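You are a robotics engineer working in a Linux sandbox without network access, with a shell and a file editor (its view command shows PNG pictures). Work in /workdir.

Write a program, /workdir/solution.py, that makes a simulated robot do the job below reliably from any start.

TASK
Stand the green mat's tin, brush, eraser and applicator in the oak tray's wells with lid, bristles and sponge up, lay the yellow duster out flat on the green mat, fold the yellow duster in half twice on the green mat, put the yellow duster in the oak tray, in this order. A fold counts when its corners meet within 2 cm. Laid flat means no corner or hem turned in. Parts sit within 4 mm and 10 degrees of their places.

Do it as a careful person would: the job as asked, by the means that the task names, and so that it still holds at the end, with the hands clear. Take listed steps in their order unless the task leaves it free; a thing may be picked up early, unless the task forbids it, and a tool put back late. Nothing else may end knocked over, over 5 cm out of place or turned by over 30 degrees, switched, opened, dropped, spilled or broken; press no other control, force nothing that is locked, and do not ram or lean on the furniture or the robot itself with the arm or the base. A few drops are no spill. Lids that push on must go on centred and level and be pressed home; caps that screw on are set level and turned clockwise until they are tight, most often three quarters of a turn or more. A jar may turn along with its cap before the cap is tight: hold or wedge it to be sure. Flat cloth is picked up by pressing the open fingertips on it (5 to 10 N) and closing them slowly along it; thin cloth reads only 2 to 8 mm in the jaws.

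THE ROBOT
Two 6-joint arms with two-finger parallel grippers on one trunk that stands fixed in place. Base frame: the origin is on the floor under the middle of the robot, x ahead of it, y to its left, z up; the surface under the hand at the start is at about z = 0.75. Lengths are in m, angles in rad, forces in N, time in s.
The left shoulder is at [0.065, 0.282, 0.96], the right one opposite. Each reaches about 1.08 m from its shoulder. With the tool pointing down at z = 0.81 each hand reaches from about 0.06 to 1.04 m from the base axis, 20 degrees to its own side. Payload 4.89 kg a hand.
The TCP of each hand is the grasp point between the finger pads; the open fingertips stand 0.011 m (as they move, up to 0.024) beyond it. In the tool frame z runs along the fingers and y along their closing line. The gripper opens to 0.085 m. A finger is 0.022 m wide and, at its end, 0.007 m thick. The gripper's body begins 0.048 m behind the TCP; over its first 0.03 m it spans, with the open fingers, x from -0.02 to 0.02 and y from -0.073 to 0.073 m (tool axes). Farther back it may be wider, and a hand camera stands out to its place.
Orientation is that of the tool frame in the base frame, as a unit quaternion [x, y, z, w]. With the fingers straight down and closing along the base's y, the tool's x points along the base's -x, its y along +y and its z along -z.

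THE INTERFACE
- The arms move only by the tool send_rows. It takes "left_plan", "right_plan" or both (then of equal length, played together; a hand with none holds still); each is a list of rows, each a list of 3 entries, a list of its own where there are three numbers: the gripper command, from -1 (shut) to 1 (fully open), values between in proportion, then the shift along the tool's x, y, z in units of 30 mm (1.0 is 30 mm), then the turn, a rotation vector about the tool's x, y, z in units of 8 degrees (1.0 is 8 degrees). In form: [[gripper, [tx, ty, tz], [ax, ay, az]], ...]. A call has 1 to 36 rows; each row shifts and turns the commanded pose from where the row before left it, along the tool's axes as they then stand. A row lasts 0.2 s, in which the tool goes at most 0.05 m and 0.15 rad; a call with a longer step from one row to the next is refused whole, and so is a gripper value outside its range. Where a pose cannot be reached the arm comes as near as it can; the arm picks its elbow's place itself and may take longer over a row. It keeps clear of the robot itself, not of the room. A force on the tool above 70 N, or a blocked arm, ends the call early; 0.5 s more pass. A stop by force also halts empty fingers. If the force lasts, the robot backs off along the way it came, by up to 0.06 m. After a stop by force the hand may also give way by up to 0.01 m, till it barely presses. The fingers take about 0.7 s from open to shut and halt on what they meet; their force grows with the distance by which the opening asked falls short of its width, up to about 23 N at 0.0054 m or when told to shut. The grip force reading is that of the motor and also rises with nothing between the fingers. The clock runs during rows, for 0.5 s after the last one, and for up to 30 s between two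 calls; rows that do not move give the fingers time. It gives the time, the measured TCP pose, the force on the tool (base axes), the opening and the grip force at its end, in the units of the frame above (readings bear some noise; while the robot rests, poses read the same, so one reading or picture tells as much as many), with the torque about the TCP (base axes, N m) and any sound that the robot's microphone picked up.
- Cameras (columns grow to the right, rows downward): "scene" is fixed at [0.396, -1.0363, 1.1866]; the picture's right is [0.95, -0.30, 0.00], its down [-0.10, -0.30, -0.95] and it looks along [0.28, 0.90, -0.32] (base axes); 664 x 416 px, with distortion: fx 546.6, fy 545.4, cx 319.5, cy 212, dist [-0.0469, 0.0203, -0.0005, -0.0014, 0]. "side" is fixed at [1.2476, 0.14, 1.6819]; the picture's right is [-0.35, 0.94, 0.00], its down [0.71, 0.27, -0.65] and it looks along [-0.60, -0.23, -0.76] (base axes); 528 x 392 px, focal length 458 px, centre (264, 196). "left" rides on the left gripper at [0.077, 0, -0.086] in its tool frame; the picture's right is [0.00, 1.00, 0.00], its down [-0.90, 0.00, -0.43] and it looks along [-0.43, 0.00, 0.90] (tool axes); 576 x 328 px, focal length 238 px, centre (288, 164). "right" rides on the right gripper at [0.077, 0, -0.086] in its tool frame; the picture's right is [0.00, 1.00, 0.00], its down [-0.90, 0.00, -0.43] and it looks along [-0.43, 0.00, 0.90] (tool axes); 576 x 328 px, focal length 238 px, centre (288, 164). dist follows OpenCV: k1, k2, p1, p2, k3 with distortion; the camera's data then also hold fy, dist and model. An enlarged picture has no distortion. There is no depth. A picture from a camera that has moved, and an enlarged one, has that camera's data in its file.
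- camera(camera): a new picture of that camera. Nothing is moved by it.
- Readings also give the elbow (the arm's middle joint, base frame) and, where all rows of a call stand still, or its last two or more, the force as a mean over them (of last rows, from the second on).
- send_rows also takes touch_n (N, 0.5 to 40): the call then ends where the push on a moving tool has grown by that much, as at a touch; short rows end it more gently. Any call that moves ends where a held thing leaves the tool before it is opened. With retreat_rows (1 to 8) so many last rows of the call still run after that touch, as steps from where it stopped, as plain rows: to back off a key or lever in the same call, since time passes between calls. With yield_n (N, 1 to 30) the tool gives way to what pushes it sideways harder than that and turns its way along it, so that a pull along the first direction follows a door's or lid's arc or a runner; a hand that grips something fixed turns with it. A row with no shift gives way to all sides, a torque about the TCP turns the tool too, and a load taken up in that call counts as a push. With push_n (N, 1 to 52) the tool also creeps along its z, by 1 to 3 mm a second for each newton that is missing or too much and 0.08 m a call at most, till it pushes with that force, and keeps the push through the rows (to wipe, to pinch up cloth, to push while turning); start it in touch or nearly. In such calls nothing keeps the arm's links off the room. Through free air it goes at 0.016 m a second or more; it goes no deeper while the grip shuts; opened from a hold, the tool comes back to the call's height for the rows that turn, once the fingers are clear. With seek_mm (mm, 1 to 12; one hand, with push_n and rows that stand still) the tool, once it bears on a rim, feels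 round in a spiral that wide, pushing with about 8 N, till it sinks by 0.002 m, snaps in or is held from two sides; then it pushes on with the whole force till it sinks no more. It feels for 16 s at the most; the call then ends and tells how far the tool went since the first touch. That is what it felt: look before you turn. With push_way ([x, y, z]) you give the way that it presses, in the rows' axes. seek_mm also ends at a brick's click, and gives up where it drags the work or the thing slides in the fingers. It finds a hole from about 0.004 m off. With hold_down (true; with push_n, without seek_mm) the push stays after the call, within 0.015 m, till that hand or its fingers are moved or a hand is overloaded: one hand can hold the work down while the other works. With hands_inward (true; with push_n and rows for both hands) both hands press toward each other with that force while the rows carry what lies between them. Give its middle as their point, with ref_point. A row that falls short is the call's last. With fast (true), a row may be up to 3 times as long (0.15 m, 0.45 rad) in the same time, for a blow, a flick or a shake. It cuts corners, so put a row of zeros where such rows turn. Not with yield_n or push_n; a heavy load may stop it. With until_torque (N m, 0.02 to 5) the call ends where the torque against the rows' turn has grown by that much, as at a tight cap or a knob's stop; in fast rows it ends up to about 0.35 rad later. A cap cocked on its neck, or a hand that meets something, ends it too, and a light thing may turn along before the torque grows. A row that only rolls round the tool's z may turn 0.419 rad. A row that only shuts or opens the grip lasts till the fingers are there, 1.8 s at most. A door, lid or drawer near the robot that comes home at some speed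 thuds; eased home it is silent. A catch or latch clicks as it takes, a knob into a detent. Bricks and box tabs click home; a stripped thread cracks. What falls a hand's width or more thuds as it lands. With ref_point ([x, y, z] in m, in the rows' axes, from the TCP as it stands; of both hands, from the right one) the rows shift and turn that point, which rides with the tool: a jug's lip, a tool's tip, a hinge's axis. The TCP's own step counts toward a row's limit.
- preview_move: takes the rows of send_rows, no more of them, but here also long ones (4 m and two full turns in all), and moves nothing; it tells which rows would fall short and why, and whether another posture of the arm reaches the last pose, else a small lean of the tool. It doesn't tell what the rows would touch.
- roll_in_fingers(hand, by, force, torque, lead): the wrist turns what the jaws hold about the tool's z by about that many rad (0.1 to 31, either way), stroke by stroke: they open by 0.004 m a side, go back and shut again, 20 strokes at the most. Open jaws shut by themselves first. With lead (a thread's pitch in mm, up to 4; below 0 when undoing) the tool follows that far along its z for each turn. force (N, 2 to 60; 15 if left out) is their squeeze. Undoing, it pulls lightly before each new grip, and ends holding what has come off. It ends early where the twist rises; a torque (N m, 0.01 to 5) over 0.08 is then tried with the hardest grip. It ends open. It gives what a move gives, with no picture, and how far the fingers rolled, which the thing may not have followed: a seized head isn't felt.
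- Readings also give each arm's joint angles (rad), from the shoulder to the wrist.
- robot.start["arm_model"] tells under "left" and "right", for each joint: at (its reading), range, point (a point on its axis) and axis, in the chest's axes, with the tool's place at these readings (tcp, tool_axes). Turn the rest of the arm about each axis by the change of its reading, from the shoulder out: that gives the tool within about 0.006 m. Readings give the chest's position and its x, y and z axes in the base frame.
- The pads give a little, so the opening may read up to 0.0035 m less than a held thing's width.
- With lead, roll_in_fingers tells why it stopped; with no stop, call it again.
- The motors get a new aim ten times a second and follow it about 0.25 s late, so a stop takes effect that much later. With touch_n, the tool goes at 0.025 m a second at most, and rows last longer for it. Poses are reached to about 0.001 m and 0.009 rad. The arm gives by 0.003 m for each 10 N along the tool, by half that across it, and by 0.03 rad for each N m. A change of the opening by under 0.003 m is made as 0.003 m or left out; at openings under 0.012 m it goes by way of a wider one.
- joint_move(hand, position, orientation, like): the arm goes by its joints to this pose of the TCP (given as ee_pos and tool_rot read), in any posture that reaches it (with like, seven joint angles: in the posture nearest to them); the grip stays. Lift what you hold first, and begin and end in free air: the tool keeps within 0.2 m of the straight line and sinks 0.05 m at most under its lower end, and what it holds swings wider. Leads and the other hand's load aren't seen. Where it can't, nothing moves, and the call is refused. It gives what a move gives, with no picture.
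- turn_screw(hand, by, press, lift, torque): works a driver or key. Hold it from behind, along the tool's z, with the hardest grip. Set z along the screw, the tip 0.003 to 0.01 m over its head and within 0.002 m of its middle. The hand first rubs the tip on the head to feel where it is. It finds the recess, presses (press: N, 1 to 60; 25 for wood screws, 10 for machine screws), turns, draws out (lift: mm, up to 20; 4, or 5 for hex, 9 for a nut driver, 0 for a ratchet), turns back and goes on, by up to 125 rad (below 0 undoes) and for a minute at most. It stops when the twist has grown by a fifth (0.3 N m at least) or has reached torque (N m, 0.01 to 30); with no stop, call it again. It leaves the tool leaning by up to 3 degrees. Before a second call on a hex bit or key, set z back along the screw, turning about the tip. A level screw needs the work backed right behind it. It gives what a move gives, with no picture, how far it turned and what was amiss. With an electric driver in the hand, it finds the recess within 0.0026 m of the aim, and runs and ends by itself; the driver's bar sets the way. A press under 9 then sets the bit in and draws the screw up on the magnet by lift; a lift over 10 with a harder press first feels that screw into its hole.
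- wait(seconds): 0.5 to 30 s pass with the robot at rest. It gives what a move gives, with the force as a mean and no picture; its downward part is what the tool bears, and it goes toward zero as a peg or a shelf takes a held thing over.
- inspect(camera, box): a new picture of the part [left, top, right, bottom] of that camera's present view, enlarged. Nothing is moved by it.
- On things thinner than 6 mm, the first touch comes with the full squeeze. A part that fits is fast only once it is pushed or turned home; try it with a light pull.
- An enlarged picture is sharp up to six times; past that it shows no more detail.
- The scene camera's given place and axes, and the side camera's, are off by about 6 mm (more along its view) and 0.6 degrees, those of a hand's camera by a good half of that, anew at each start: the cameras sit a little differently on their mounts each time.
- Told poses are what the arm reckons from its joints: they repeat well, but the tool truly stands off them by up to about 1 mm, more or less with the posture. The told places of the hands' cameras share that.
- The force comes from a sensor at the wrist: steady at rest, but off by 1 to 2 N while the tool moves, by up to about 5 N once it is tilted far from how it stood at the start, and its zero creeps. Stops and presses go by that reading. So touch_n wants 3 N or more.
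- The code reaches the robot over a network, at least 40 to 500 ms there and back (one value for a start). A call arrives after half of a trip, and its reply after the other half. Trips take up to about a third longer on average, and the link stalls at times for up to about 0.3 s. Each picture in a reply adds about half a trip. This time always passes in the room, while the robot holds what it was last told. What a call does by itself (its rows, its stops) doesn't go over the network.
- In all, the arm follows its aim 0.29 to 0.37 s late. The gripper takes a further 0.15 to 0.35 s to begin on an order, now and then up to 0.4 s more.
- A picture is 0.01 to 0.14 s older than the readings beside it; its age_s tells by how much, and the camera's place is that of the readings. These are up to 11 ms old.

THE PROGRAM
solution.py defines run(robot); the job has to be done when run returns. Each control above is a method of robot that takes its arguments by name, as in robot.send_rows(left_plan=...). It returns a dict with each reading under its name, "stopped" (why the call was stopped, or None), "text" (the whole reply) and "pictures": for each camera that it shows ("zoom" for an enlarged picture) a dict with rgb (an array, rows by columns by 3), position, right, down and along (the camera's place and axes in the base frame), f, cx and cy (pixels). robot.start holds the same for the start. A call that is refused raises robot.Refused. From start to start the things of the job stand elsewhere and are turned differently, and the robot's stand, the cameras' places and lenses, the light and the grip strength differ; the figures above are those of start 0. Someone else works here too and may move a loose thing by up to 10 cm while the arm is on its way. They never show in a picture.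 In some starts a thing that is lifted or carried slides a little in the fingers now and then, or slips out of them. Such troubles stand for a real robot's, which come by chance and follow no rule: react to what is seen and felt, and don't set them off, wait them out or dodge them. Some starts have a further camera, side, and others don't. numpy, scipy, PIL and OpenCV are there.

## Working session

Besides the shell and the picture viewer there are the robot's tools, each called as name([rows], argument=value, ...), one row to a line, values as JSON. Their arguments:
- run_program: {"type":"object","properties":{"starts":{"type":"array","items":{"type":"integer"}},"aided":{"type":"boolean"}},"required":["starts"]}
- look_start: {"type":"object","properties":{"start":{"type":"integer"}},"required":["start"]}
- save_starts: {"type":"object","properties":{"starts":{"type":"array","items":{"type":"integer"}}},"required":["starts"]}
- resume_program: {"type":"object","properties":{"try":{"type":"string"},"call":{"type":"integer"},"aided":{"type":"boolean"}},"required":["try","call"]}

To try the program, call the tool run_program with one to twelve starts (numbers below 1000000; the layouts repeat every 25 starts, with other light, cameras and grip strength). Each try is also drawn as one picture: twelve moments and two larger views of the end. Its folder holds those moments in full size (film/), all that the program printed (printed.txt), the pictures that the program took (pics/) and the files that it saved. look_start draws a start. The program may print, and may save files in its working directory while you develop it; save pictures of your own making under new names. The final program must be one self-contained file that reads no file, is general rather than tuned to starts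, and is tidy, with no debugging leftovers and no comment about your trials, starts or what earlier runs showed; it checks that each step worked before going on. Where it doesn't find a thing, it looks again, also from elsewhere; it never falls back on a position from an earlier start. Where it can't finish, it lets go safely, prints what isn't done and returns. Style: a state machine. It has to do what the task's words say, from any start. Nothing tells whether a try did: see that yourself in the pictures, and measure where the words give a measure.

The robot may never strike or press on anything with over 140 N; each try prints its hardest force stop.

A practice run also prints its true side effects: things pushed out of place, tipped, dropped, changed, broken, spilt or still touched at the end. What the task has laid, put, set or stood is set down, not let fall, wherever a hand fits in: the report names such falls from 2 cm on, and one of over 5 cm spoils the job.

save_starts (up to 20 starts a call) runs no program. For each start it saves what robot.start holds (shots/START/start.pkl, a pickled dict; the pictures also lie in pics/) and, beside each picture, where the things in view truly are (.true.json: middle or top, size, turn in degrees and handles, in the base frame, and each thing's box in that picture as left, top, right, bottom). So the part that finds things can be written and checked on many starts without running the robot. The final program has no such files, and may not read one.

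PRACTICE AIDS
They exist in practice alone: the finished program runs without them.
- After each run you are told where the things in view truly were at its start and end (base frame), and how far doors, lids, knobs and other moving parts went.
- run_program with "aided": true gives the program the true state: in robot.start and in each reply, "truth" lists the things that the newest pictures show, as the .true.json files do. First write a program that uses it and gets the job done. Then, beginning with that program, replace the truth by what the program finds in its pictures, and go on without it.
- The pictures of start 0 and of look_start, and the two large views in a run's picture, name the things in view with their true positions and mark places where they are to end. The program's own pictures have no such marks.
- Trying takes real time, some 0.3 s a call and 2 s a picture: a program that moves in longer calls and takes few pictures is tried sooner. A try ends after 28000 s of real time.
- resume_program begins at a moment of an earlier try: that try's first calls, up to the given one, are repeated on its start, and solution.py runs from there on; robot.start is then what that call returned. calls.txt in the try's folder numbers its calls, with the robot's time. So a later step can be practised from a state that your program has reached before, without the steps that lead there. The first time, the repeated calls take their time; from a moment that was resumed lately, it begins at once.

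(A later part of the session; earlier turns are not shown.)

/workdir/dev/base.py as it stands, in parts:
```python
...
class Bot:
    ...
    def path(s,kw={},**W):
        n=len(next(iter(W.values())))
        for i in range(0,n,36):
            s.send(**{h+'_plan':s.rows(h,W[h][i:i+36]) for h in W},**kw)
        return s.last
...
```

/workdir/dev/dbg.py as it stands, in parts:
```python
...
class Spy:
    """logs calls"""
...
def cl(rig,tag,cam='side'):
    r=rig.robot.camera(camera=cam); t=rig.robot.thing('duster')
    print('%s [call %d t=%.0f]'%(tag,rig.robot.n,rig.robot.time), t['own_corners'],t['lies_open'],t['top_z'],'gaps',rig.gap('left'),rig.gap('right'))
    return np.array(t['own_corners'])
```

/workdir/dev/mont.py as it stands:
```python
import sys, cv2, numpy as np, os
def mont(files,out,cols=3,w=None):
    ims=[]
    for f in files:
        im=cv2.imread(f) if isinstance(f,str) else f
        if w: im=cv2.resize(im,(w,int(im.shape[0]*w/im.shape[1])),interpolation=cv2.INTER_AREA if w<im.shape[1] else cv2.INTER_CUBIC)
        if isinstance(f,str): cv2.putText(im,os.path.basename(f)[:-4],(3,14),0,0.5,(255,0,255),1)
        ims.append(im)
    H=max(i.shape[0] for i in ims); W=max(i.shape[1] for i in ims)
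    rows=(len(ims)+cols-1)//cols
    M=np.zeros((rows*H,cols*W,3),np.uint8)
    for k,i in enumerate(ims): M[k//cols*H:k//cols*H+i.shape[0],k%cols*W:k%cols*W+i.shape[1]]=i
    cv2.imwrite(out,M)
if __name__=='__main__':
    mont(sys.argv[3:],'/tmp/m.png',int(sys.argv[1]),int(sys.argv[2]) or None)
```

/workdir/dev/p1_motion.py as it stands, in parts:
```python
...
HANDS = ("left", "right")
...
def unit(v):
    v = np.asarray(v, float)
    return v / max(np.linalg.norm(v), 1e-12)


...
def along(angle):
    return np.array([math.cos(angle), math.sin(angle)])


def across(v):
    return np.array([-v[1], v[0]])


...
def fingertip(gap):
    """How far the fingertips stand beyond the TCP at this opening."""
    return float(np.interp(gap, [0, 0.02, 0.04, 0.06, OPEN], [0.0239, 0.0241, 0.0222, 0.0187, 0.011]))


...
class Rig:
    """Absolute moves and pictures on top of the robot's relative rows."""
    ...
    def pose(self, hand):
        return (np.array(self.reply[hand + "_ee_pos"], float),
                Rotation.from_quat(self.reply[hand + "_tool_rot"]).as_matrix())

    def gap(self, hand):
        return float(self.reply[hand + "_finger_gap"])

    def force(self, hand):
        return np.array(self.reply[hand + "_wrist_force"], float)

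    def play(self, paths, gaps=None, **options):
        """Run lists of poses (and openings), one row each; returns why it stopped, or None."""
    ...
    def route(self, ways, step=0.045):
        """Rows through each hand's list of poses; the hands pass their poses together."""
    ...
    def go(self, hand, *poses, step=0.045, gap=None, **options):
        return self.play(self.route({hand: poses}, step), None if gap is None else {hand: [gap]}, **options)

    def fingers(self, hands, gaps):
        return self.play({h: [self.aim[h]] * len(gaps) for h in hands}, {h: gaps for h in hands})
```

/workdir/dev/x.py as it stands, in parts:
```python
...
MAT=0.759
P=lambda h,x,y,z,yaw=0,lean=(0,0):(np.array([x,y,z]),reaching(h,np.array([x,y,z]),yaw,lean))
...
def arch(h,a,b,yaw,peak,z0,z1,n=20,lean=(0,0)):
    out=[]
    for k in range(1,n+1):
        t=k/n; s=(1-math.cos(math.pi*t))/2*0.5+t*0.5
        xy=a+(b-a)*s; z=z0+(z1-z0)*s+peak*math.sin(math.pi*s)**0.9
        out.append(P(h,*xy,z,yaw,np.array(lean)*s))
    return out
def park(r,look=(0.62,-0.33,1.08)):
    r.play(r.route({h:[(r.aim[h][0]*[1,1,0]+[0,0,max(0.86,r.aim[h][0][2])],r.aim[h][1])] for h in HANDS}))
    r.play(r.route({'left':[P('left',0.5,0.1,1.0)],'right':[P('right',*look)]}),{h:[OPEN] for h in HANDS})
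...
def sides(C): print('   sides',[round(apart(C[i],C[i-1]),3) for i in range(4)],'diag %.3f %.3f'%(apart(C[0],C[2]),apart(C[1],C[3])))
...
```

View /tmp/m.png

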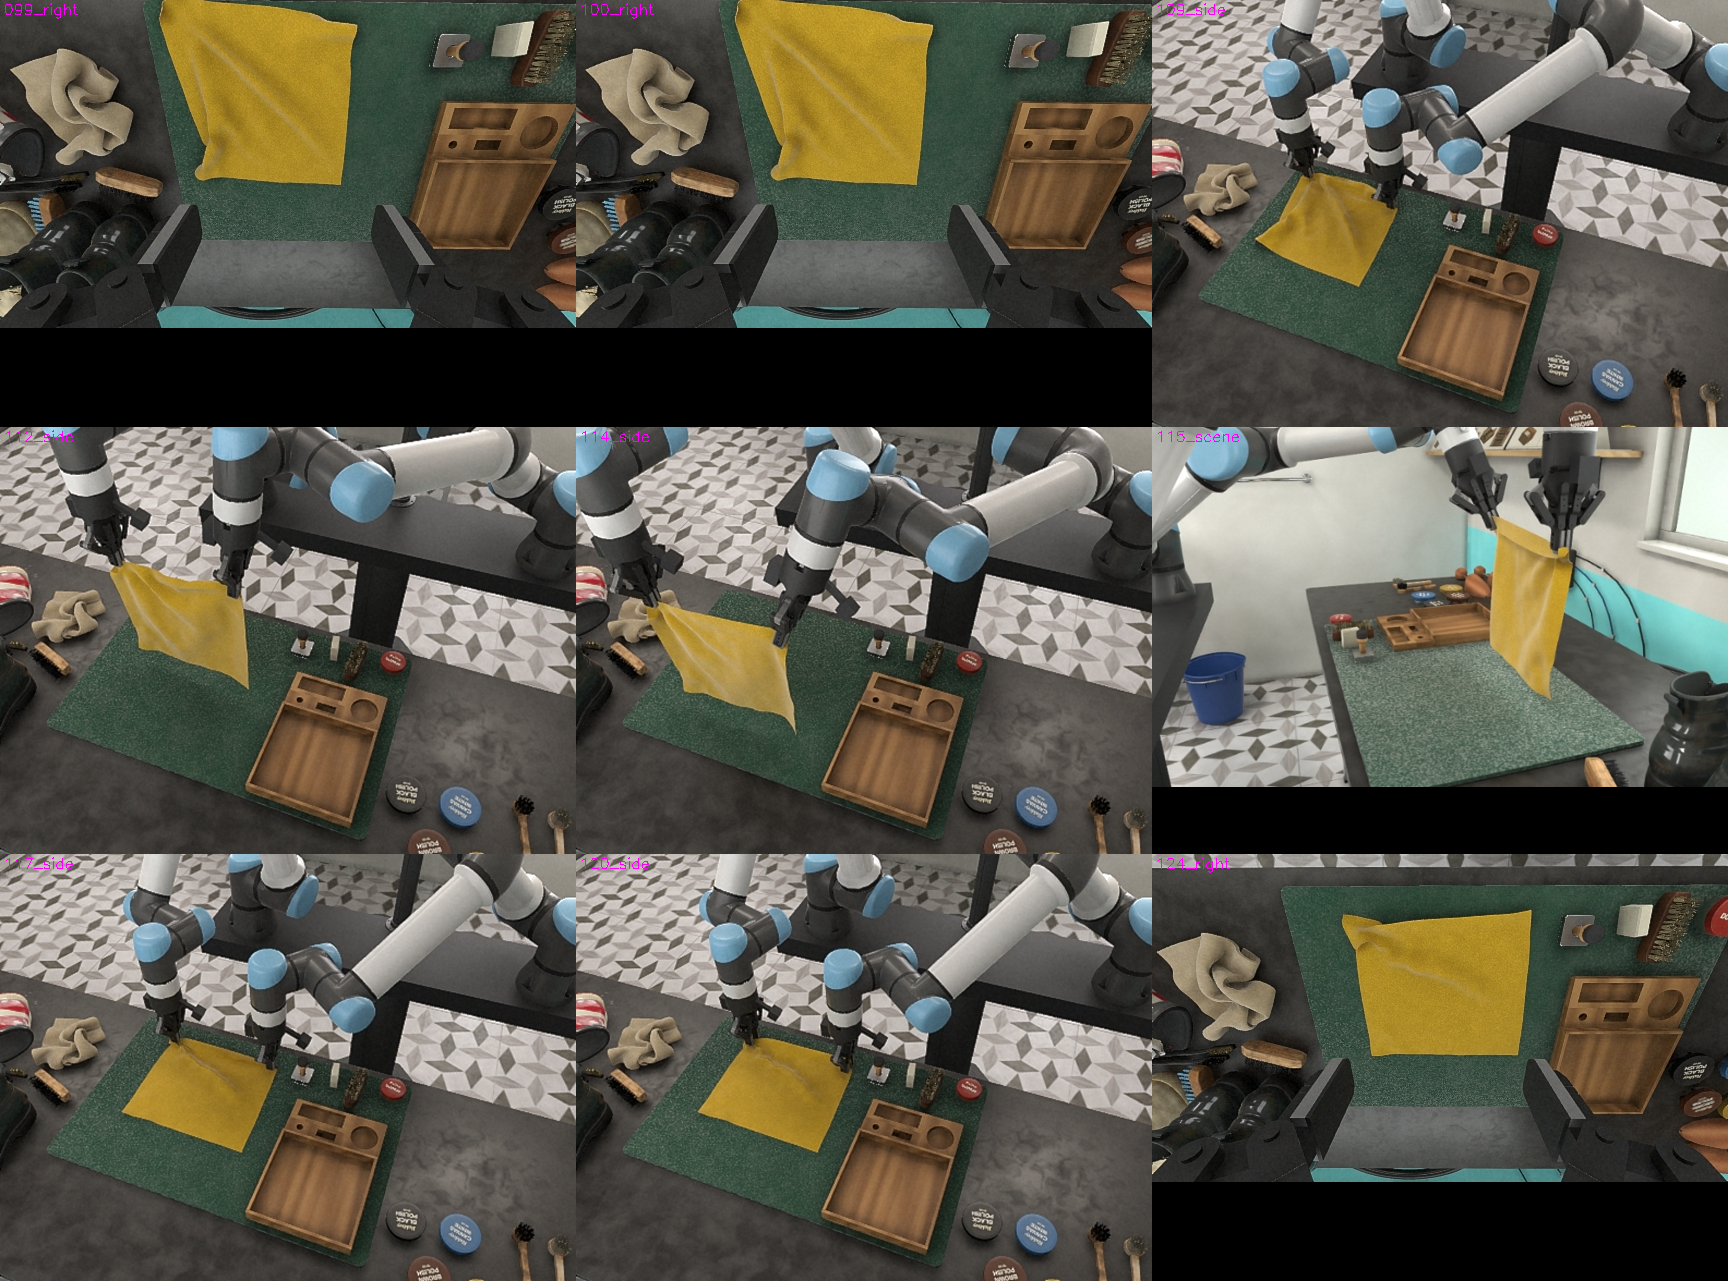

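```bash
cd /workdir; python3 dev/mont.py 3 576 runs/013_start0/pics/*zoom.png
```

```text
(no output)
```

View /tmp/m.png

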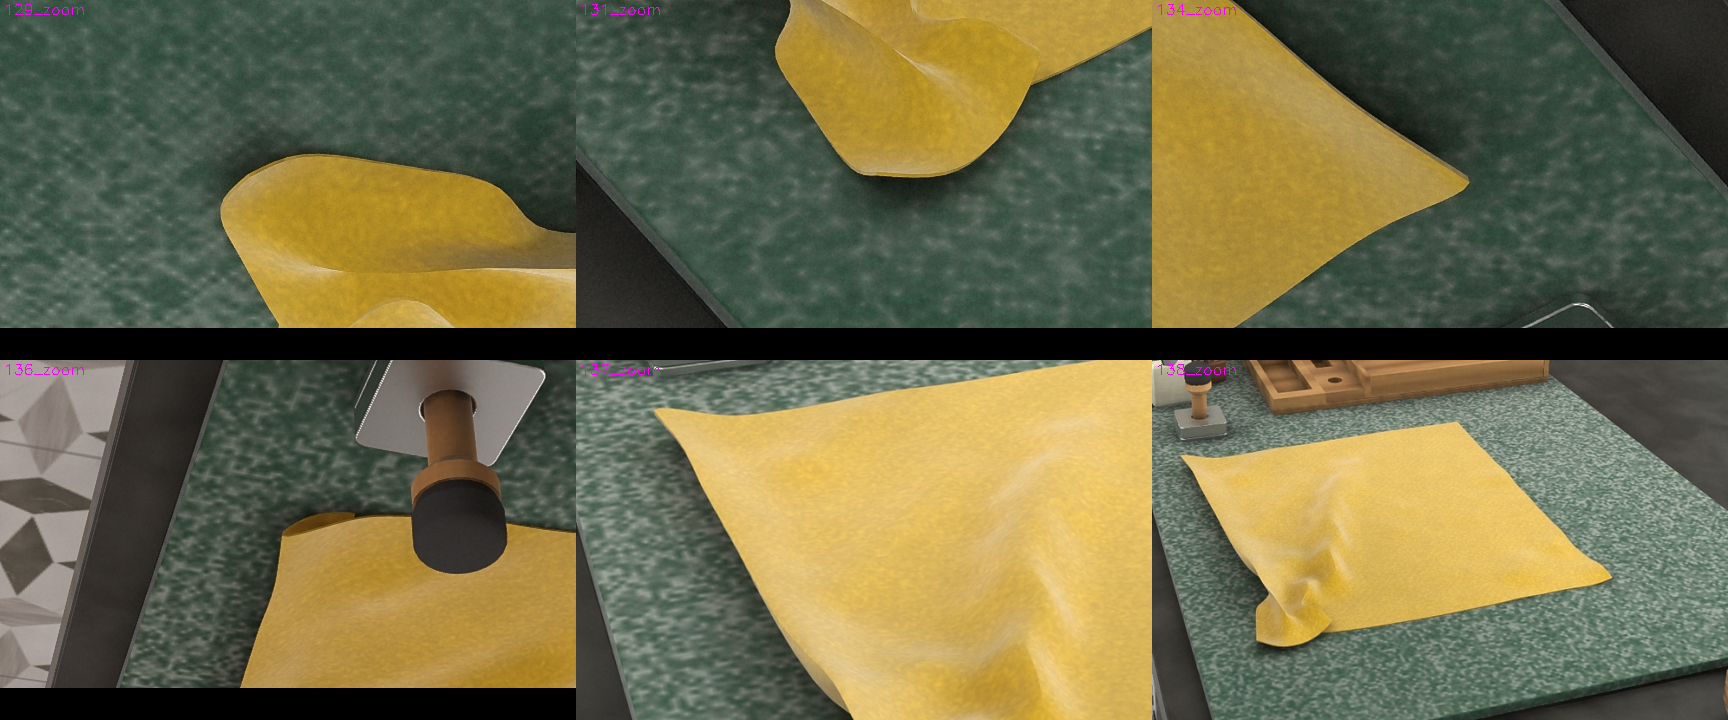

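```bash
cd /workdir; cat >> dev/x.py <<'EOF'
def pinchb(r,grips,gap=0.036,push=7,n=3,z=MAT):
    """both hands at once; grips: hand->(xy,yaw)"""
    r.play(r.route({h:[P(h,*g,0.82,y)] for h,(g,y) in grips.items()}),{h:[gap] for h in grips})
    r.play(r.route({h:[P(h,*g,z+fingertip(gap)+0.001,y)] for h,(g,y) in grips.items()},0.015))
    gaps=[gap]*3+list(np.linspace(gap,0,n+1)[1:])
    r.play({h:[r.aim[h]]*len(gaps) for h in grips},{h:gaps for h in grips},push_n=push)
    for h in grips: print('pinch',h,r.force(h),r.pose(h)[0],r.gap(h))
EOF
cat > solution.py <<'EOF'
import sys
sys.path.insert(0,'/workdir/dev')
from x import *
def run(robot):
    robot=Spy(robot); r=Rig(robot)
    C=cl(r,'flat','right')[:,:2]
    e=unit(C[3]-C[2]); d=across(e); d*=np.sign(d@(C[1]-C[2]))
    Y=-math.pi/2
    pinchb(r,{'left':(C[2]+e*0.013+d*0.015,Y),'right':(C[3]-e*0.013+d*0.015,Y)}); C=cl(r,'pinched','left'); cl(r,'pinched','right')
    def both(cs,half,lean=0):
        return {'left':[P('left',x,-0.30+half,z,Y,(lean,0)) for x,z in cs],'right':[P('right',x,-0.30-half,z,Y,(lean,0)) for x,z in cs]}
    r.play(r.route(both([(0.72,0.9),(0.72,1.10)],0.132),0.035)); C=cl(r,'hang'); sides(C); robot.inspect(camera='scene',box=[270,60,470,300])
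    r.play(r.route(both([(0.82,1.09)],0.135),0.02)); C=cl(r,'hang','left'); sides(C); print(r.force('left'),r.force('right'))
    r.play(r.route(both([(0.81,1.045),(0.60,0.83),(0.55,0.79)],0.135),0.015)); C=cl(r,'laid','left'); sides(C); robot.inspect(camera='scene',box=[200,220,400,400])
    r.fingers(HANDS,[0.04]); cl(r,'open','left'); robot.inspect(camera='scene',box=[200,220,400,400])
    r.play(r.route(both([(0.51,0.83)],0.135),0.015))
    park(r,(0.58,-0.30,1.08)); C=cl(r,'flat','right'); sides(C); robot.inspect(camera='scene',box=[220,240,500,400])
EOF
```

```text
(no output)
```

resume_program(try="012_start0", call=98, aided=true)

```text
start 0: the program ran to its end; ended at 181 s after 22 calls; force stops 0; side effects: none; picture: runs/015_start0/film.png
truly, at the start (base frame, m): red dubbin tin middle [0.521, 0.118, 0.773], turned 77.0 degrees; goat-hair buffing brush middle [0.54, 0.037, 0.779], turned -4.0 degrees; sponge-tipped applicator middle [0.542, -0.092, 0.794], turned -90.0 degrees; suede eraser middle [0.527, -0.018, 0.781], turned 10.0 degrees; yellow duster middle [0.605, 0.263, 0.768], its own corners [[0.503, 0.282, 0.759], [0.525, 0.203, 0.759], [0.692, 0.275, 0.751], [0.612, 0.379, 0.751]], 28% lying open; green mat top [0.7, -0.31, 0.759], turned 180.0 degrees; oak tray top [0.808, 0.025, 0.765], turned 180.0 degrees; green mat middle [0.7, -0.19, 0.754], turned -90.0 degrees; steel applicator holder middle [0.542, -0.092, 0.766], turned -90.0 degrees; canvas white lid middle [0.8, 0.31, 0.764], turned -105.0 degrees; canvas white tin middle [0.8, 0.31, 0.758], turned -105.0 degrees; oak valet tray middle [0.762, 0.025, 0.774], turned -90.0 degrees; black polish lid middle [0.81, 0.21, 0.764], turned -80.0 degrees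; black polish dauber middle [0.812, 0.43, 0.764], turned 10.0 degrees; black polish tin middle [0.81, 0.21, 0.758], turned -80.0 degrees; white-bristled dauber middle [0.813, 0.49, 0.764], turned 5.0 degrees
truly, at the end (base frame, m): red dubbin tin middle [0.521, 0.118, 0.773], turned 77.0 degrees; goat-hair buffing brush middle [0.54, 0.037, 0.779], turned -4.0 degrees; sponge-tipped applicator middle [0.542, -0.092, 0.794], turned -90.0 degrees; suede eraser middle [0.527, -0.018, 0.781], turned 10.0 degrees; yellow duster middle [0.67, -0.302, 0.76], its own corners [[0.813, -0.445, 0.76], [0.816, -0.158, 0.768], [0.534, -0.156, 0.775], [0.523, -0.444, 0.76]], 98% lying open; green mat top [0.7, -0.31, 0.759], turned 180.0 degrees; oak tray top [0.808, 0.025, 0.765], turned 180.0 degrees; steel applicator holder middle [0.542, -0.092, 0.766], turned -90.0 degrees; oak valet tray middle [0.762, 0.025, 0.774], turned -90.0 degrees; green mat middle [0.7, -0.19, 0.754], turned -90.0 degrees; black polish lid middle [0.81, 0.21, 0.764], turned -80.0 degrees; black polish tin middle [0.81, 0.21, 0.758], turned -80.0 degrees; canvas white lid middle [0.8, 0.31, 0.764], turned -105.0 degrees; canvas white tin middle [0.8, 0.31, 0.758], turned -105.0 degrees
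flat [call 1 t=148] [[0.518, -0.446, 0.769], [0.537, -0.163, 0.76], [0.779, -0.146, 0.76], [0.778, -0.439, 0.762]] 0.86 0.781 gaps 0.0848 0.0852
pinch left [-0.4 -2.3  6.9] [ 0.7619 -0.1606  0.7843] 0.0024
pinch right [-1.5 -0.6  6.6] [ 0.7618 -0.4249  0.7843] 0.0032
pinched [call 5 t=161] [[0.513, -0.439, 0.77], [0.538, -0.163, 0.759], [0.762, -0.148, 0.76], [0.762, -0.43, 0.781]] 0.8 0.784 gaps 0.0024 0.0032
pinched [call 6 t=161] [[0.513, -0.439, 0.77], [0.538, -0.163, 0.759], [0.762, -0.148, 0.76], [0.762, -0.43, 0.781]] 0.8 0.784 gaps 0.0024 0.0032
hang [call 8 t=164] [[0.706, -0.446, 0.807], [0.735, -0.164, 0.808], [0.724, -0.158, 1.07], [0.72, -0.435, 1.093]] 0.09 1.093 gaps 0.0024 0.002
   sides [0.287, 0.283, 0.262, 0.278] diag 0.390 0.394
hang [call 11 t=166] [[0.827, -0.443, 0.797], [0.853, -0.162, 0.803], [0.831, -0.159, 1.06], [0.821, -0.438, 1.083]] 0.09 1.083 gaps 0.0024 0.002
   sides [0.286, 0.282, 0.258, 0.28] diag 0.387 0.394
[ 0.9  0.5 -0.3] [0.1 0.2 0.1]
laid [call 13 t=173] [[0.813, -0.445, 0.76], [0.816, -0.158, 0.768], [0.549, -0.153, 0.761], [0.551, -0.439, 0.784]] 0.93 0.784 gaps 0.0024 0.002
   sides [0.263, 0.287, 0.267, 0.287] diag 0.394 0.387
open [call 16 t=175] [[0.813, -0.445, 0.76], [0.816, -0.158, 0.768], [0.535, -0.156, 0.775], [0.532, -0.44, 0.782]] 0.97 0.782 gaps 0.0404 0.04
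flat [call 21 t=181] [[0.813, -0.445, 0.76], [0.816, -0.158, 0.768], [0.534, -0.156, 0.775], [0.523, -0.444, 0.76]] 0.98 0.775 gaps 0.0848 0.0848
   sides [0.29, 0.287, 0.282, 0.289] diag 0.402 0.410
```

```bash
cd /workdir; python3 dev/mont.py 3 576 $(ls runs/015_start0/pics/*.png | tail -12)
```

```text
(no output)
```

View /tmp/m.png

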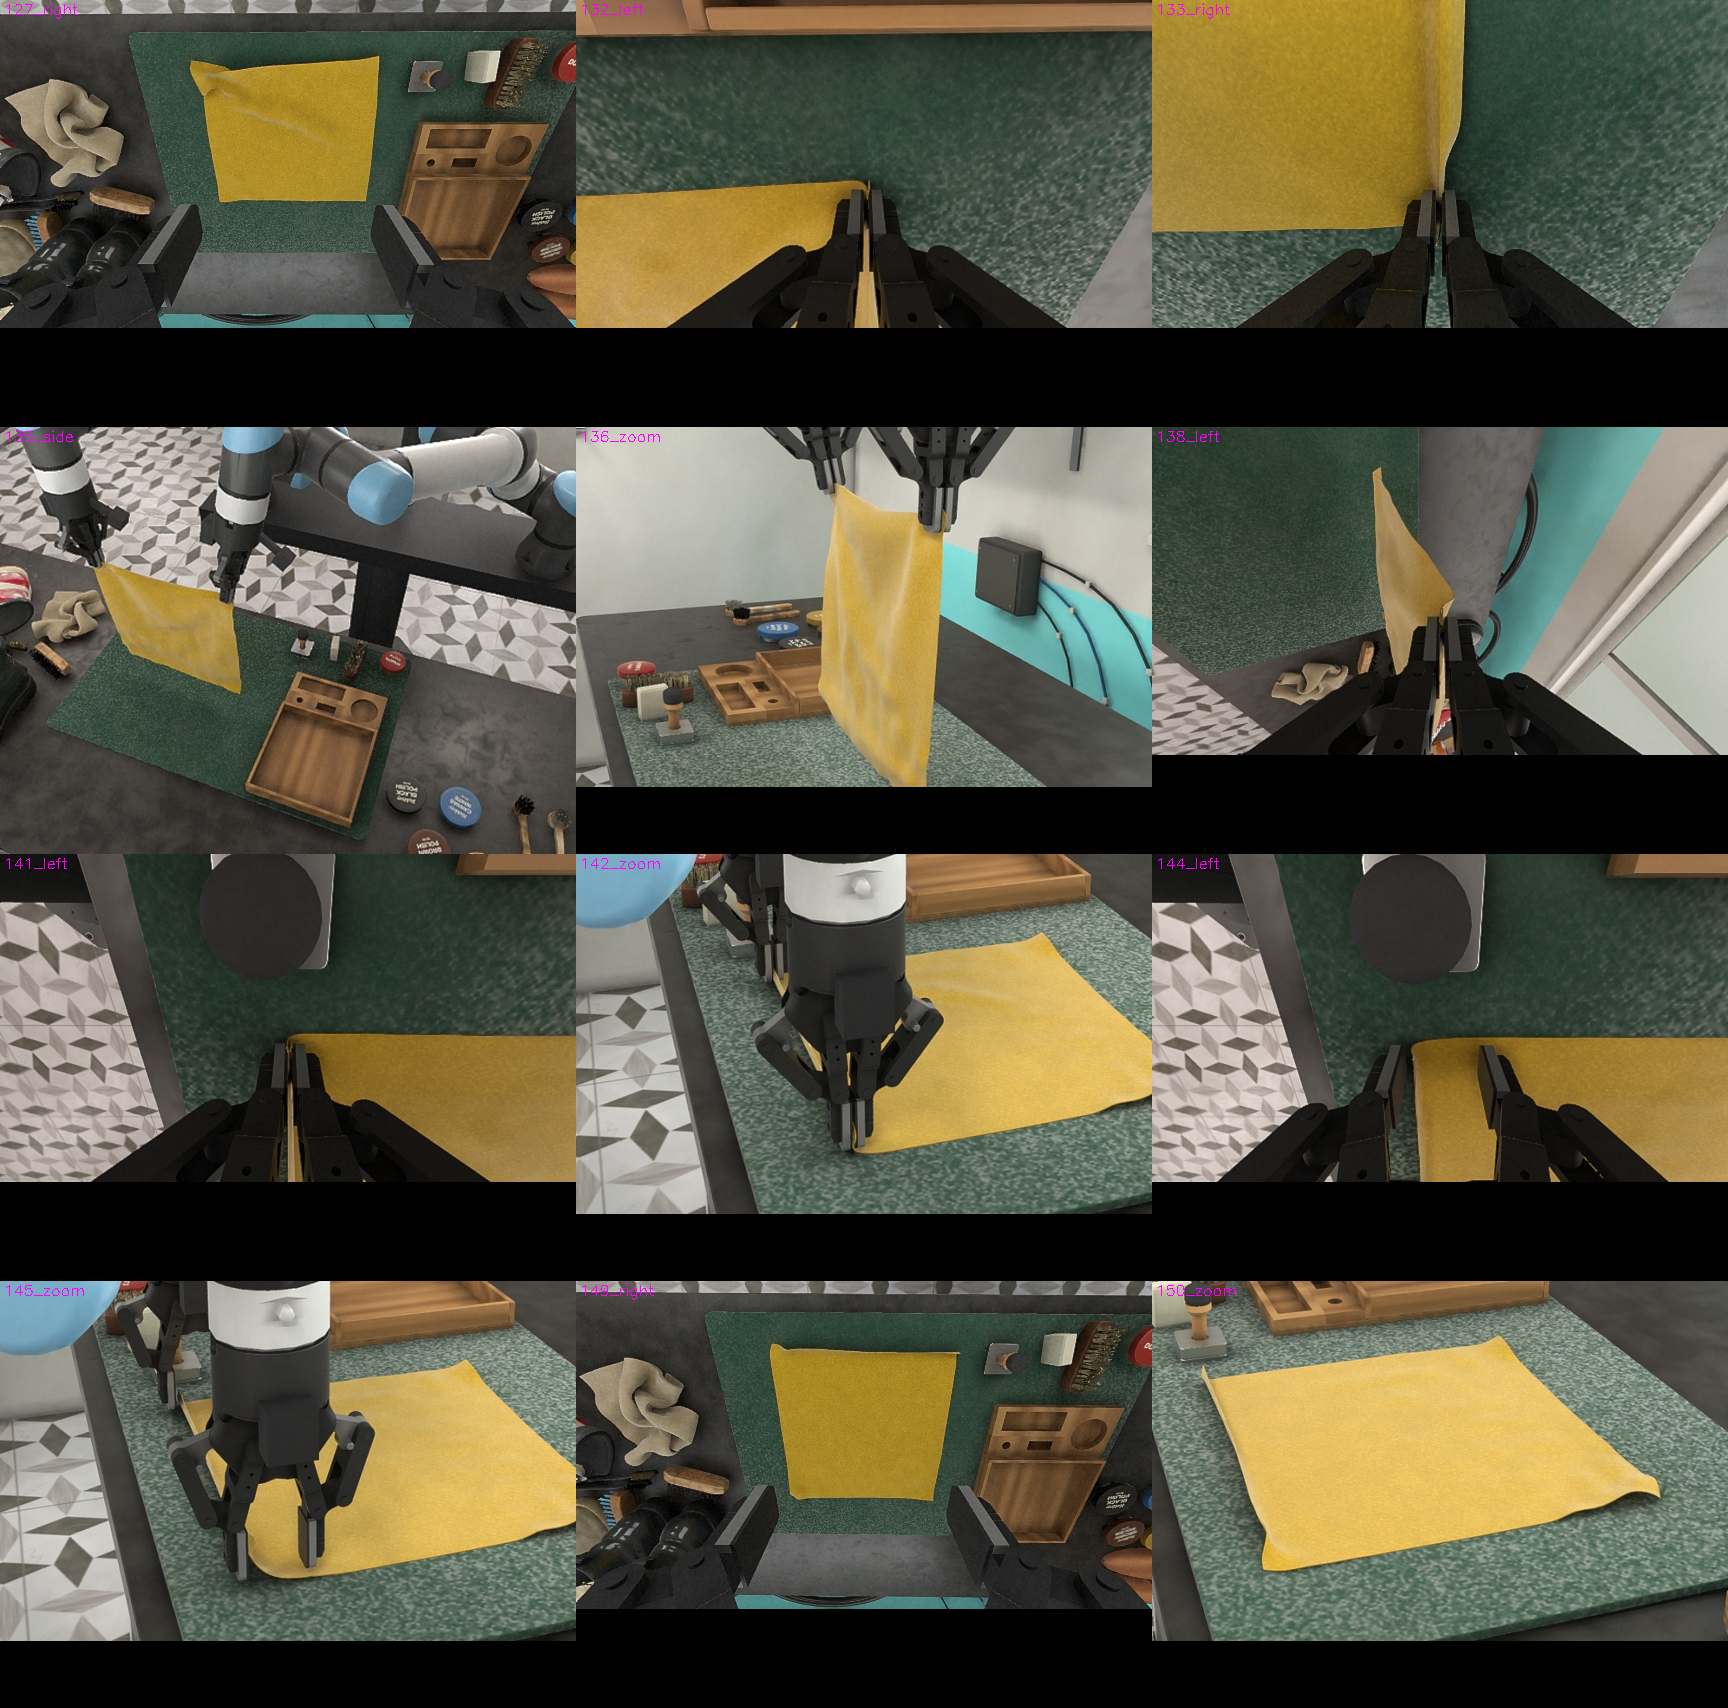

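```bash
cd /workdir
tail -5 runs/015_start0/calls.txt
cat > solution.py <<'EOF'
import sys
sys.path.insert(0,'/workdir/dev')
from x import *
def run(robot):
    robot=Spy(robot); r=Rig(robot)
    C=cl(r,'flat','right')[:,:2]
    e=unit(C[3]-C[2]); d=across(e); d*=np.sign(d@(C[1]-C[2]))
    Y=-math.pi/2
    G={'left':C[2]+e*0.013+d*0.008,'right':C[3]-e*0.013+d*0.015}
    pinchb(r,{h:(G[h],Y) for h in HANDS},gap=0.04); C=cl(r,'pinched','left')[:,:2]; cl(r,'pinched','right')
    T={'left':C[1]+e*0.013-d*0.028,'right':C[0]-e*0.013-d*0.028}
    r.play({h:arch(h,G[h],T[h],Y,0.10,0.785,0.792) for h in HANDS}); C=cl(r,'over','left'); robot.inspect(camera='scene',box=[270,220,470,400])
    r.fingers(HANDS,[0.03]); cl(r,'open','left')
    r.play(r.route({h:[P(h,*(T[h]+d*0.01),0.788,Y),P(h,*(T[h]+d*0.055),0.788,Y)] for h in HANDS},0.012)); cl(r,'out','left')
    park(r,(0.66,-0.30,1.0)); C=cl(r,'fold1','right'); sides(C); robot.inspect(camera='scene',box=[300,240,500,400])
EOF
```

```text
116 176.6 s send_rows
117 177.5 s send_rows
118 180.6 s send_rows
119 180.7 s camera
120 180.9 s inspect
```

resume_program(try="015_start0", call=120, aided=true)

```text
start 0: the program ran to its end; ended at 209 s after 17 calls; force stops 0; side effects: none; picture: runs/016_start0/film.png
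truly, at the start (base frame, m): red dubbin tin middle [0.521, 0.118, 0.773], turned 77.0 degrees; goat-hair buffing brush middle [0.54, 0.037, 0.779], turned -4.0 degrees; sponge-tipped applicator middle [0.542, -0.092, 0.794], turned -90.0 degrees; suede eraser middle [0.527, -0.018, 0.781], turned 10.0 degrees; yellow duster middle [0.605, 0.263, 0.768], its own corners [[0.503, 0.282, 0.759], [0.525, 0.203, 0.759], [0.692, 0.275, 0.751], [0.612, 0.379, 0.751]], 28% lying open; green mat top [0.7, -0.31, 0.759], turned 180.0 degrees; oak tray top [0.808, 0.025, 0.765], turned 180.0 degrees; green mat middle [0.7, -0.19, 0.754], turned -90.0 degrees; steel applicator holder middle [0.542, -0.092, 0.766], turned -90.0 degrees; canvas white lid middle [0.8, 0.31, 0.764], turned -105.0 degrees; canvas white tin middle [0.8, 0.31, 0.758], turned -105.0 degrees; oak valet tray middle [0.762, 0.025, 0.774], turned -90.0 degrees; black polish lid middle [0.81, 0.21, 0.764], turned -80.0 degrees; black polish dauber middle [0.812, 0.43, 0.764], turned 10.0 degrees; black polish tin middle [0.81, 0.21, 0.758], turned -80.0 degrees; white-bristled dauber middle [0.813, 0.49, 0.764], turned 5.0 degrees
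truly, at the end (base frame, m): red dubbin tin middle [0.521, 0.118, 0.773], turned 77.0 degrees; goat-hair buffing brush middle [0.54, 0.037, 0.779], turned -4.0 degrees; sponge-tipped applicator middle [0.542, -0.092, 0.794], turned -90.0 degrees; suede eraser middle [0.527, -0.018, 0.781], turned 10.0 degrees; yellow duster middle [0.774, -0.306, 0.763], its own corners [[0.809, -0.451, 0.76], [0.849, -0.171, 0.76], [0.861, -0.173, 0.76], [0.837, -0.444, 0.775]], 49% lying open; green mat top [0.7, -0.31, 0.759], turned 180.0 degrees; oak tray top [0.808, 0.025, 0.765], turned 180.0 degrees; green mat middle [0.7, -0.19, 0.754], turned -90.0 degrees; steel applicator holder middle [0.542, -0.092, 0.766], turned -90.0 degrees; oak valet tray middle [0.762, 0.025, 0.774], turned -90.0 degrees; black polish lid middle [0.81, 0.21, 0.764], turned -80.0 degrees; black-bristled shoe brush middle [0.781, -0.631, 0.768], turned -108.0 degrees; canvas white lid middle [0.8, 0.31, 0.764], turned -105.0 degrees; beige rag middle [0.642, -0.669, 0.767], its own corners [[0.653, -0.675, 0.753], [0.725, -0.716, 0.753], [0.574, -0.772, 0.757], [0.57, -0.629, 0.753]], 38% lying open; canvas white tin middle [0.8, 0.31, 0.758], turned -105.0 degrees
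flat [call 1 t=181] [[0.813, -0.445, 0.76], [0.816, -0.158, 0.768], [0.534, -0.156, 0.775], [0.523, -0.444, 0.76]] 0.98 0.775 gaps 0.0848 0.0848
pinch left [-2.1  1.9  8.3] [ 0.5416 -0.1698  0.7845] 0.0076
pinch right [ 3.8 -2.   7.3] [ 0.5382 -0.4302  0.7873] 0.0028
pinched [call 5 t=193] [[0.808, -0.45, 0.76], [0.809, -0.159, 0.767], [0.544, -0.157, 0.765], [0.538, -0.44, 0.762]] 0.96 0.778 gaps 0.0076 0.0028
pinched [call 6 t=193] [[0.808, -0.45, 0.76], [0.809, -0.159, 0.767], [0.544, -0.157, 0.765], [0.538, -0.44, 0.762]] 0.96 0.778 gaps 0.0076 0.0028
over [call 8 t=198] [[0.808, -0.45, 0.76], [0.809, -0.159, 0.767], [0.782, -0.161, 0.771], [0.779, -0.447, 0.765]] 0.49 0.784 gaps 0.0024 0.002
open [call 11 t=201] [[0.808, -0.45, 0.76], [0.81, -0.158, 0.764], [0.788, -0.163, 0.774], [0.778, -0.444, 0.78]] 0.49 0.78 gaps 0.0296 0.03
out [call 13 t=204] [[0.809, -0.451, 0.759], [0.85, -0.171, 0.76], [0.857, -0.173, 0.76], [0.838, -0.443, 0.777]] 0.48 0.777 gaps 0.0304 0.03
fold1 [call 16 t=209] [[0.809, -0.451, 0.76], [0.849, -0.171, 0.76], [0.861, -0.173, 0.76], [0.837, -0.444, 0.775]] 0.49 0.776 gaps 0.0852 0.0852
   sides [0.033, 0.283, 0.012, 0.272] diag 0.283 0.274
```

```bash
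cd /workdir; python3 dev/mont.py 3 576 $(ls runs/016_start0/pics/*.png | tail -9)
```

```text
(no output)
```

View /tmp/m.png

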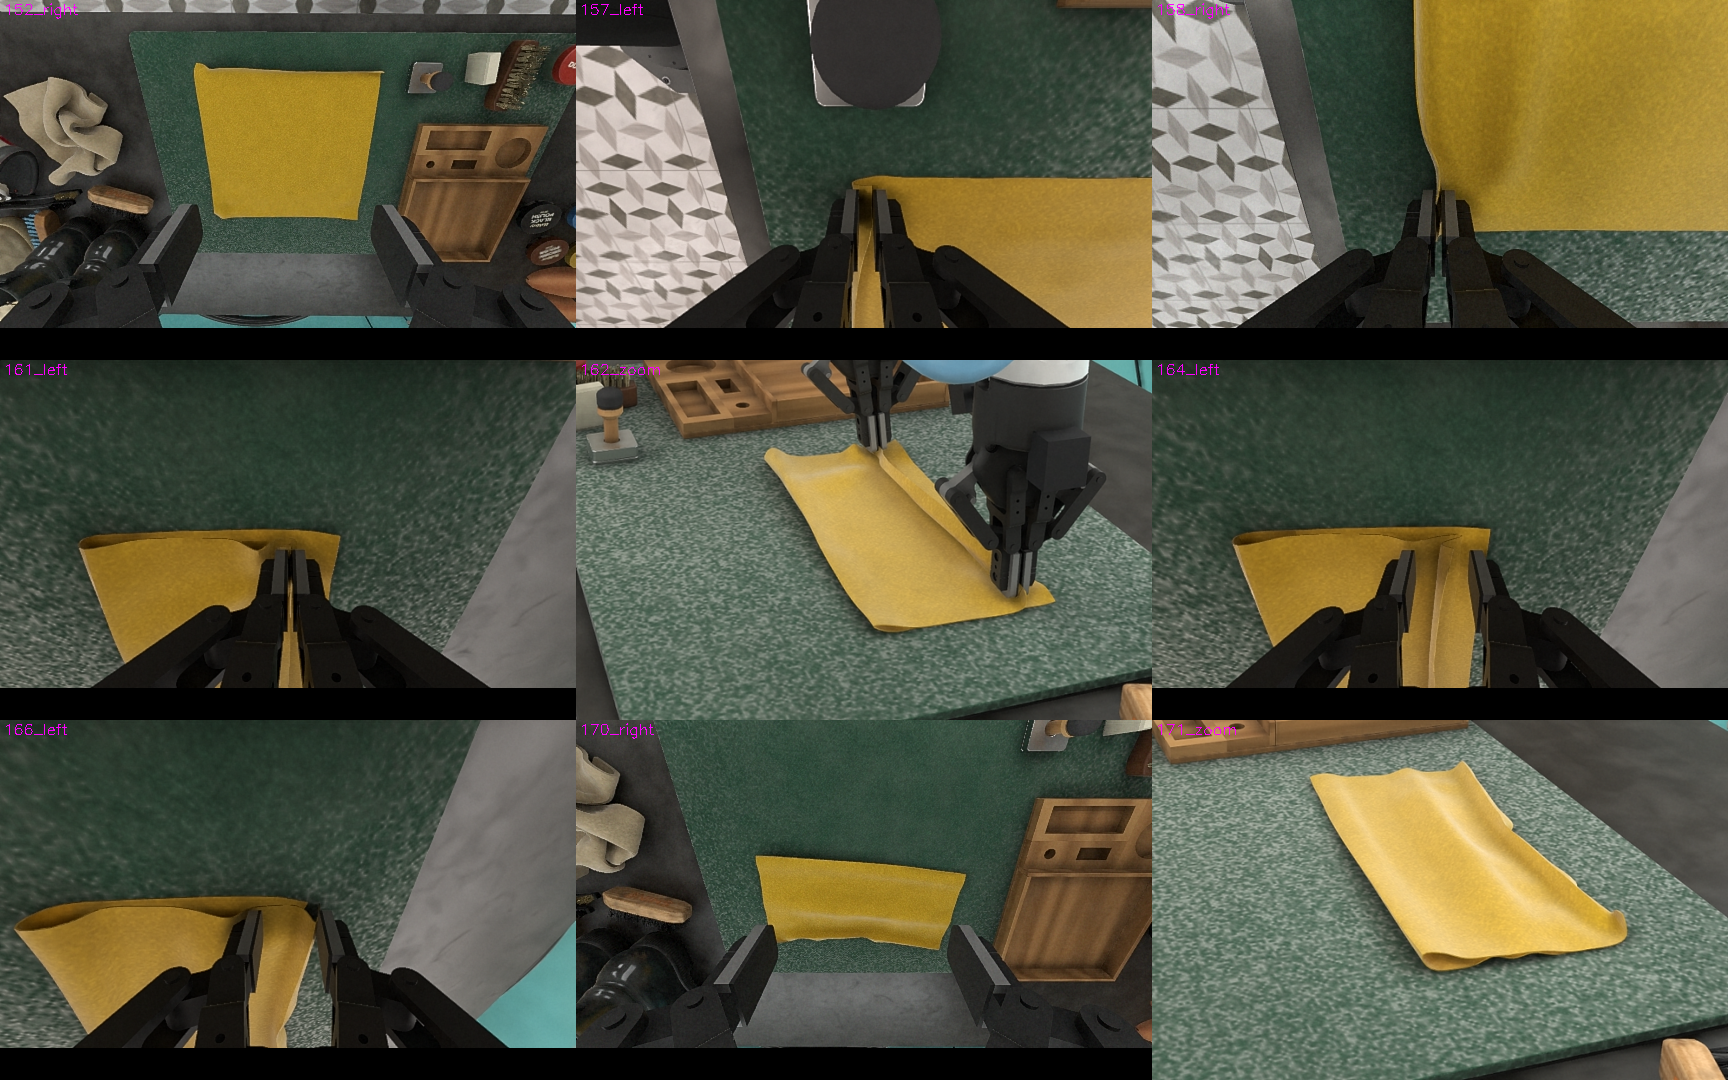

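```bash
cd /workdir
tail -2 runs/016_start0/calls.txt
cat > solution.py <<'EOF'
import sys
sys.path.insert(0,'/workdir/dev')
from x import *
def run(robot):
    robot=Spy(robot); r=Rig(robot)
    C=cl(r,'flat','right')[:,:2]
    h='right'; Y=-0.1; d=along(math.pi/2+Y); e=along(Y)
    G=np.array([0.775,-0.447])+d*0.016
    pinchb(r,{h:(G,Y)},gap=0.045,push=8); C=cl(r,'pinched','right')[:,:2]; robot.inspect(camera='scene',box=[300,240,500,400])
    T=np.array([0.795,-0.165])-d*0.025
    r.play({h:arch(h,G,T,Y,0.10,0.785,0.80,lean=-d*0.6)}); C=cl(r,'over','right'); robot.inspect(camera='side',box=[120,180,280,330]);robot.inspect(camera='scene',box=[300,200,500,360])
    r.fingers([h],[0.025]); cl(r,'open','right')
    r.go(h,P(h,*(T+d*0.05),0.81,Y,-d*0.6),step=0.012); cl(r,'out','right')
    park(r,(0.72,-0.25,0.95)); C=cl(r,'fold2','right'); sides(C); robot.inspect(camera='scene',box=[320,240,460,340]); robot.inspect(camera='side',box=[120,220,260,330])
EOF
```

```text
136 209.1 s camera
137 209.2 s inspect
```

resume_program(try="016_start0", call=137, aided=true)

```text
start 0: the program ran to its end; ended at 229 s after 19 calls; force stops 0; side effects: none; picture: runs/017_start0/film.png
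truly, at the start (base frame, m): red dubbin tin middle [0.521, 0.118, 0.773], turned 77.0 degrees; goat-hair buffing brush middle [0.54, 0.037, 0.779], turned -4.0 degrees; sponge-tipped applicator middle [0.542, -0.092, 0.794], turned -90.0 degrees; suede eraser middle [0.527, -0.018, 0.781], turned 10.0 degrees; yellow duster middle [0.605, 0.263, 0.768], its own corners [[0.503, 0.282, 0.759], [0.525, 0.203, 0.759], [0.692, 0.275, 0.751], [0.612, 0.379, 0.751]], 28% lying open; green mat top [0.7, -0.31, 0.759], turned 180.0 degrees; oak tray top [0.808, 0.025, 0.765], turned 180.0 degrees; green mat middle [0.7, -0.19, 0.754], turned -90.0 degrees; steel applicator holder middle [0.542, -0.092, 0.766], turned -90.0 degrees; canvas white lid middle [0.8, 0.31, 0.764], turned -105.0 degrees; canvas white tin middle [0.8, 0.31, 0.758], turned -105.0 degrees; oak valet tray middle [0.762, 0.025, 0.774], turned -90.0 degrees; black polish lid middle [0.81, 0.21, 0.764], turned -80.0 degrees; black polish dauber middle [0.812, 0.43, 0.764], turned 10.0 degrees; black polish tin middle [0.81, 0.21, 0.758], turned -80.0 degrees; white-bristled dauber middle [0.813, 0.49, 0.764], turned 5.0 degrees
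truly, at the end (base frame, m): red dubbin tin middle [0.521, 0.118, 0.773], turned 77.0 degrees; goat-hair buffing brush middle [0.54, 0.037, 0.779], turned -4.0 degrees; sponge-tipped applicator middle [0.542, -0.092, 0.794], turned -90.0 degrees; suede eraser middle [0.527, -0.018, 0.781], turned 10.0 degrees; yellow duster middle [0.786, -0.255, 0.771], its own corners [[0.85, -0.354, 0.76], [0.848, -0.173, 0.76], [0.861, -0.184, 0.76], [0.834, -0.21, 0.767]], 29% lying open; green mat top [0.7, -0.31, 0.759], turned 180.0 degrees; oak tray top [0.808, 0.025, 0.765], turned 180.0 degrees; green mat middle [0.7, -0.19, 0.754], turned -90.0 degrees; steel applicator holder middle [0.542, -0.092, 0.766], turned -90.0 degrees; oak valet tray middle [0.762, 0.025, 0.774], turned -90.0 degrees; black polish lid middle [0.81, 0.21, 0.764], turned -80.0 degrees; black polish tin middle [0.81, 0.21, 0.758], turned -80.0 degrees; black-bristled shoe brush middle [0.781, -0.631, 0.768], turned -108.0 degrees; canvas white lid middle [0.8, 0.31, 0.764], turned -105.0 degrees; canvas white tin middle [0.8, 0.31, 0.758], turned -105.0 degrees
flat [call 1 t=209] [[0.809, -0.451, 0.76], [0.849, -0.171, 0.76], [0.861, -0.173, 0.76], [0.837, -0.444, 0.775]] 0.49 0.776 gaps 0.0852 0.0852
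pinch right [-0.1  5.   8.6] [ 0.7769 -0.429   0.7846] 0.0112
pinched [call 5 t=216] [[0.812, -0.442, 0.763], [0.848, -0.173, 0.76], [0.861, -0.182, 0.76], [0.83, -0.453, 0.776]] 0.45 0.79 gaps 0.0852 0.0112
over [call 8 t=221] [[0.85, -0.355, 0.76], [0.848, -0.173, 0.76], [0.861, -0.184, 0.76], [0.833, -0.213, 0.767]] 0.28 0.803 gaps 0.0852 0.002
open [call 12 t=222] [[0.85, -0.354, 0.76], [0.848, -0.173, 0.76], [0.861, -0.184, 0.76], [0.834, -0.211, 0.766]] 0.29 0.805 gaps 0.0852 0.0252
out [call 14 t=224] [[0.85, -0.354, 0.76], [0.848, -0.173, 0.76], [0.861, -0.184, 0.76], [0.834, -0.21, 0.767]] 0.29 0.801 gaps 0.0852 0.0252
fold2 [call 17 t=228] [[0.85, -0.354, 0.76], [0.848, -0.173, 0.76], [0.861, -0.184, 0.76], [0.834, -0.21, 0.767]] 0.29 0.801 gaps 0.0852 0.0852
   sides [0.145, 0.181, 0.017, 0.038] diag 0.170 0.040
```

```bash
cd /workdir; python3 dev/mont.py 3 576 $(ls runs/017_start0/pics/*.png | tail -11)
```

```text
(no output)
```

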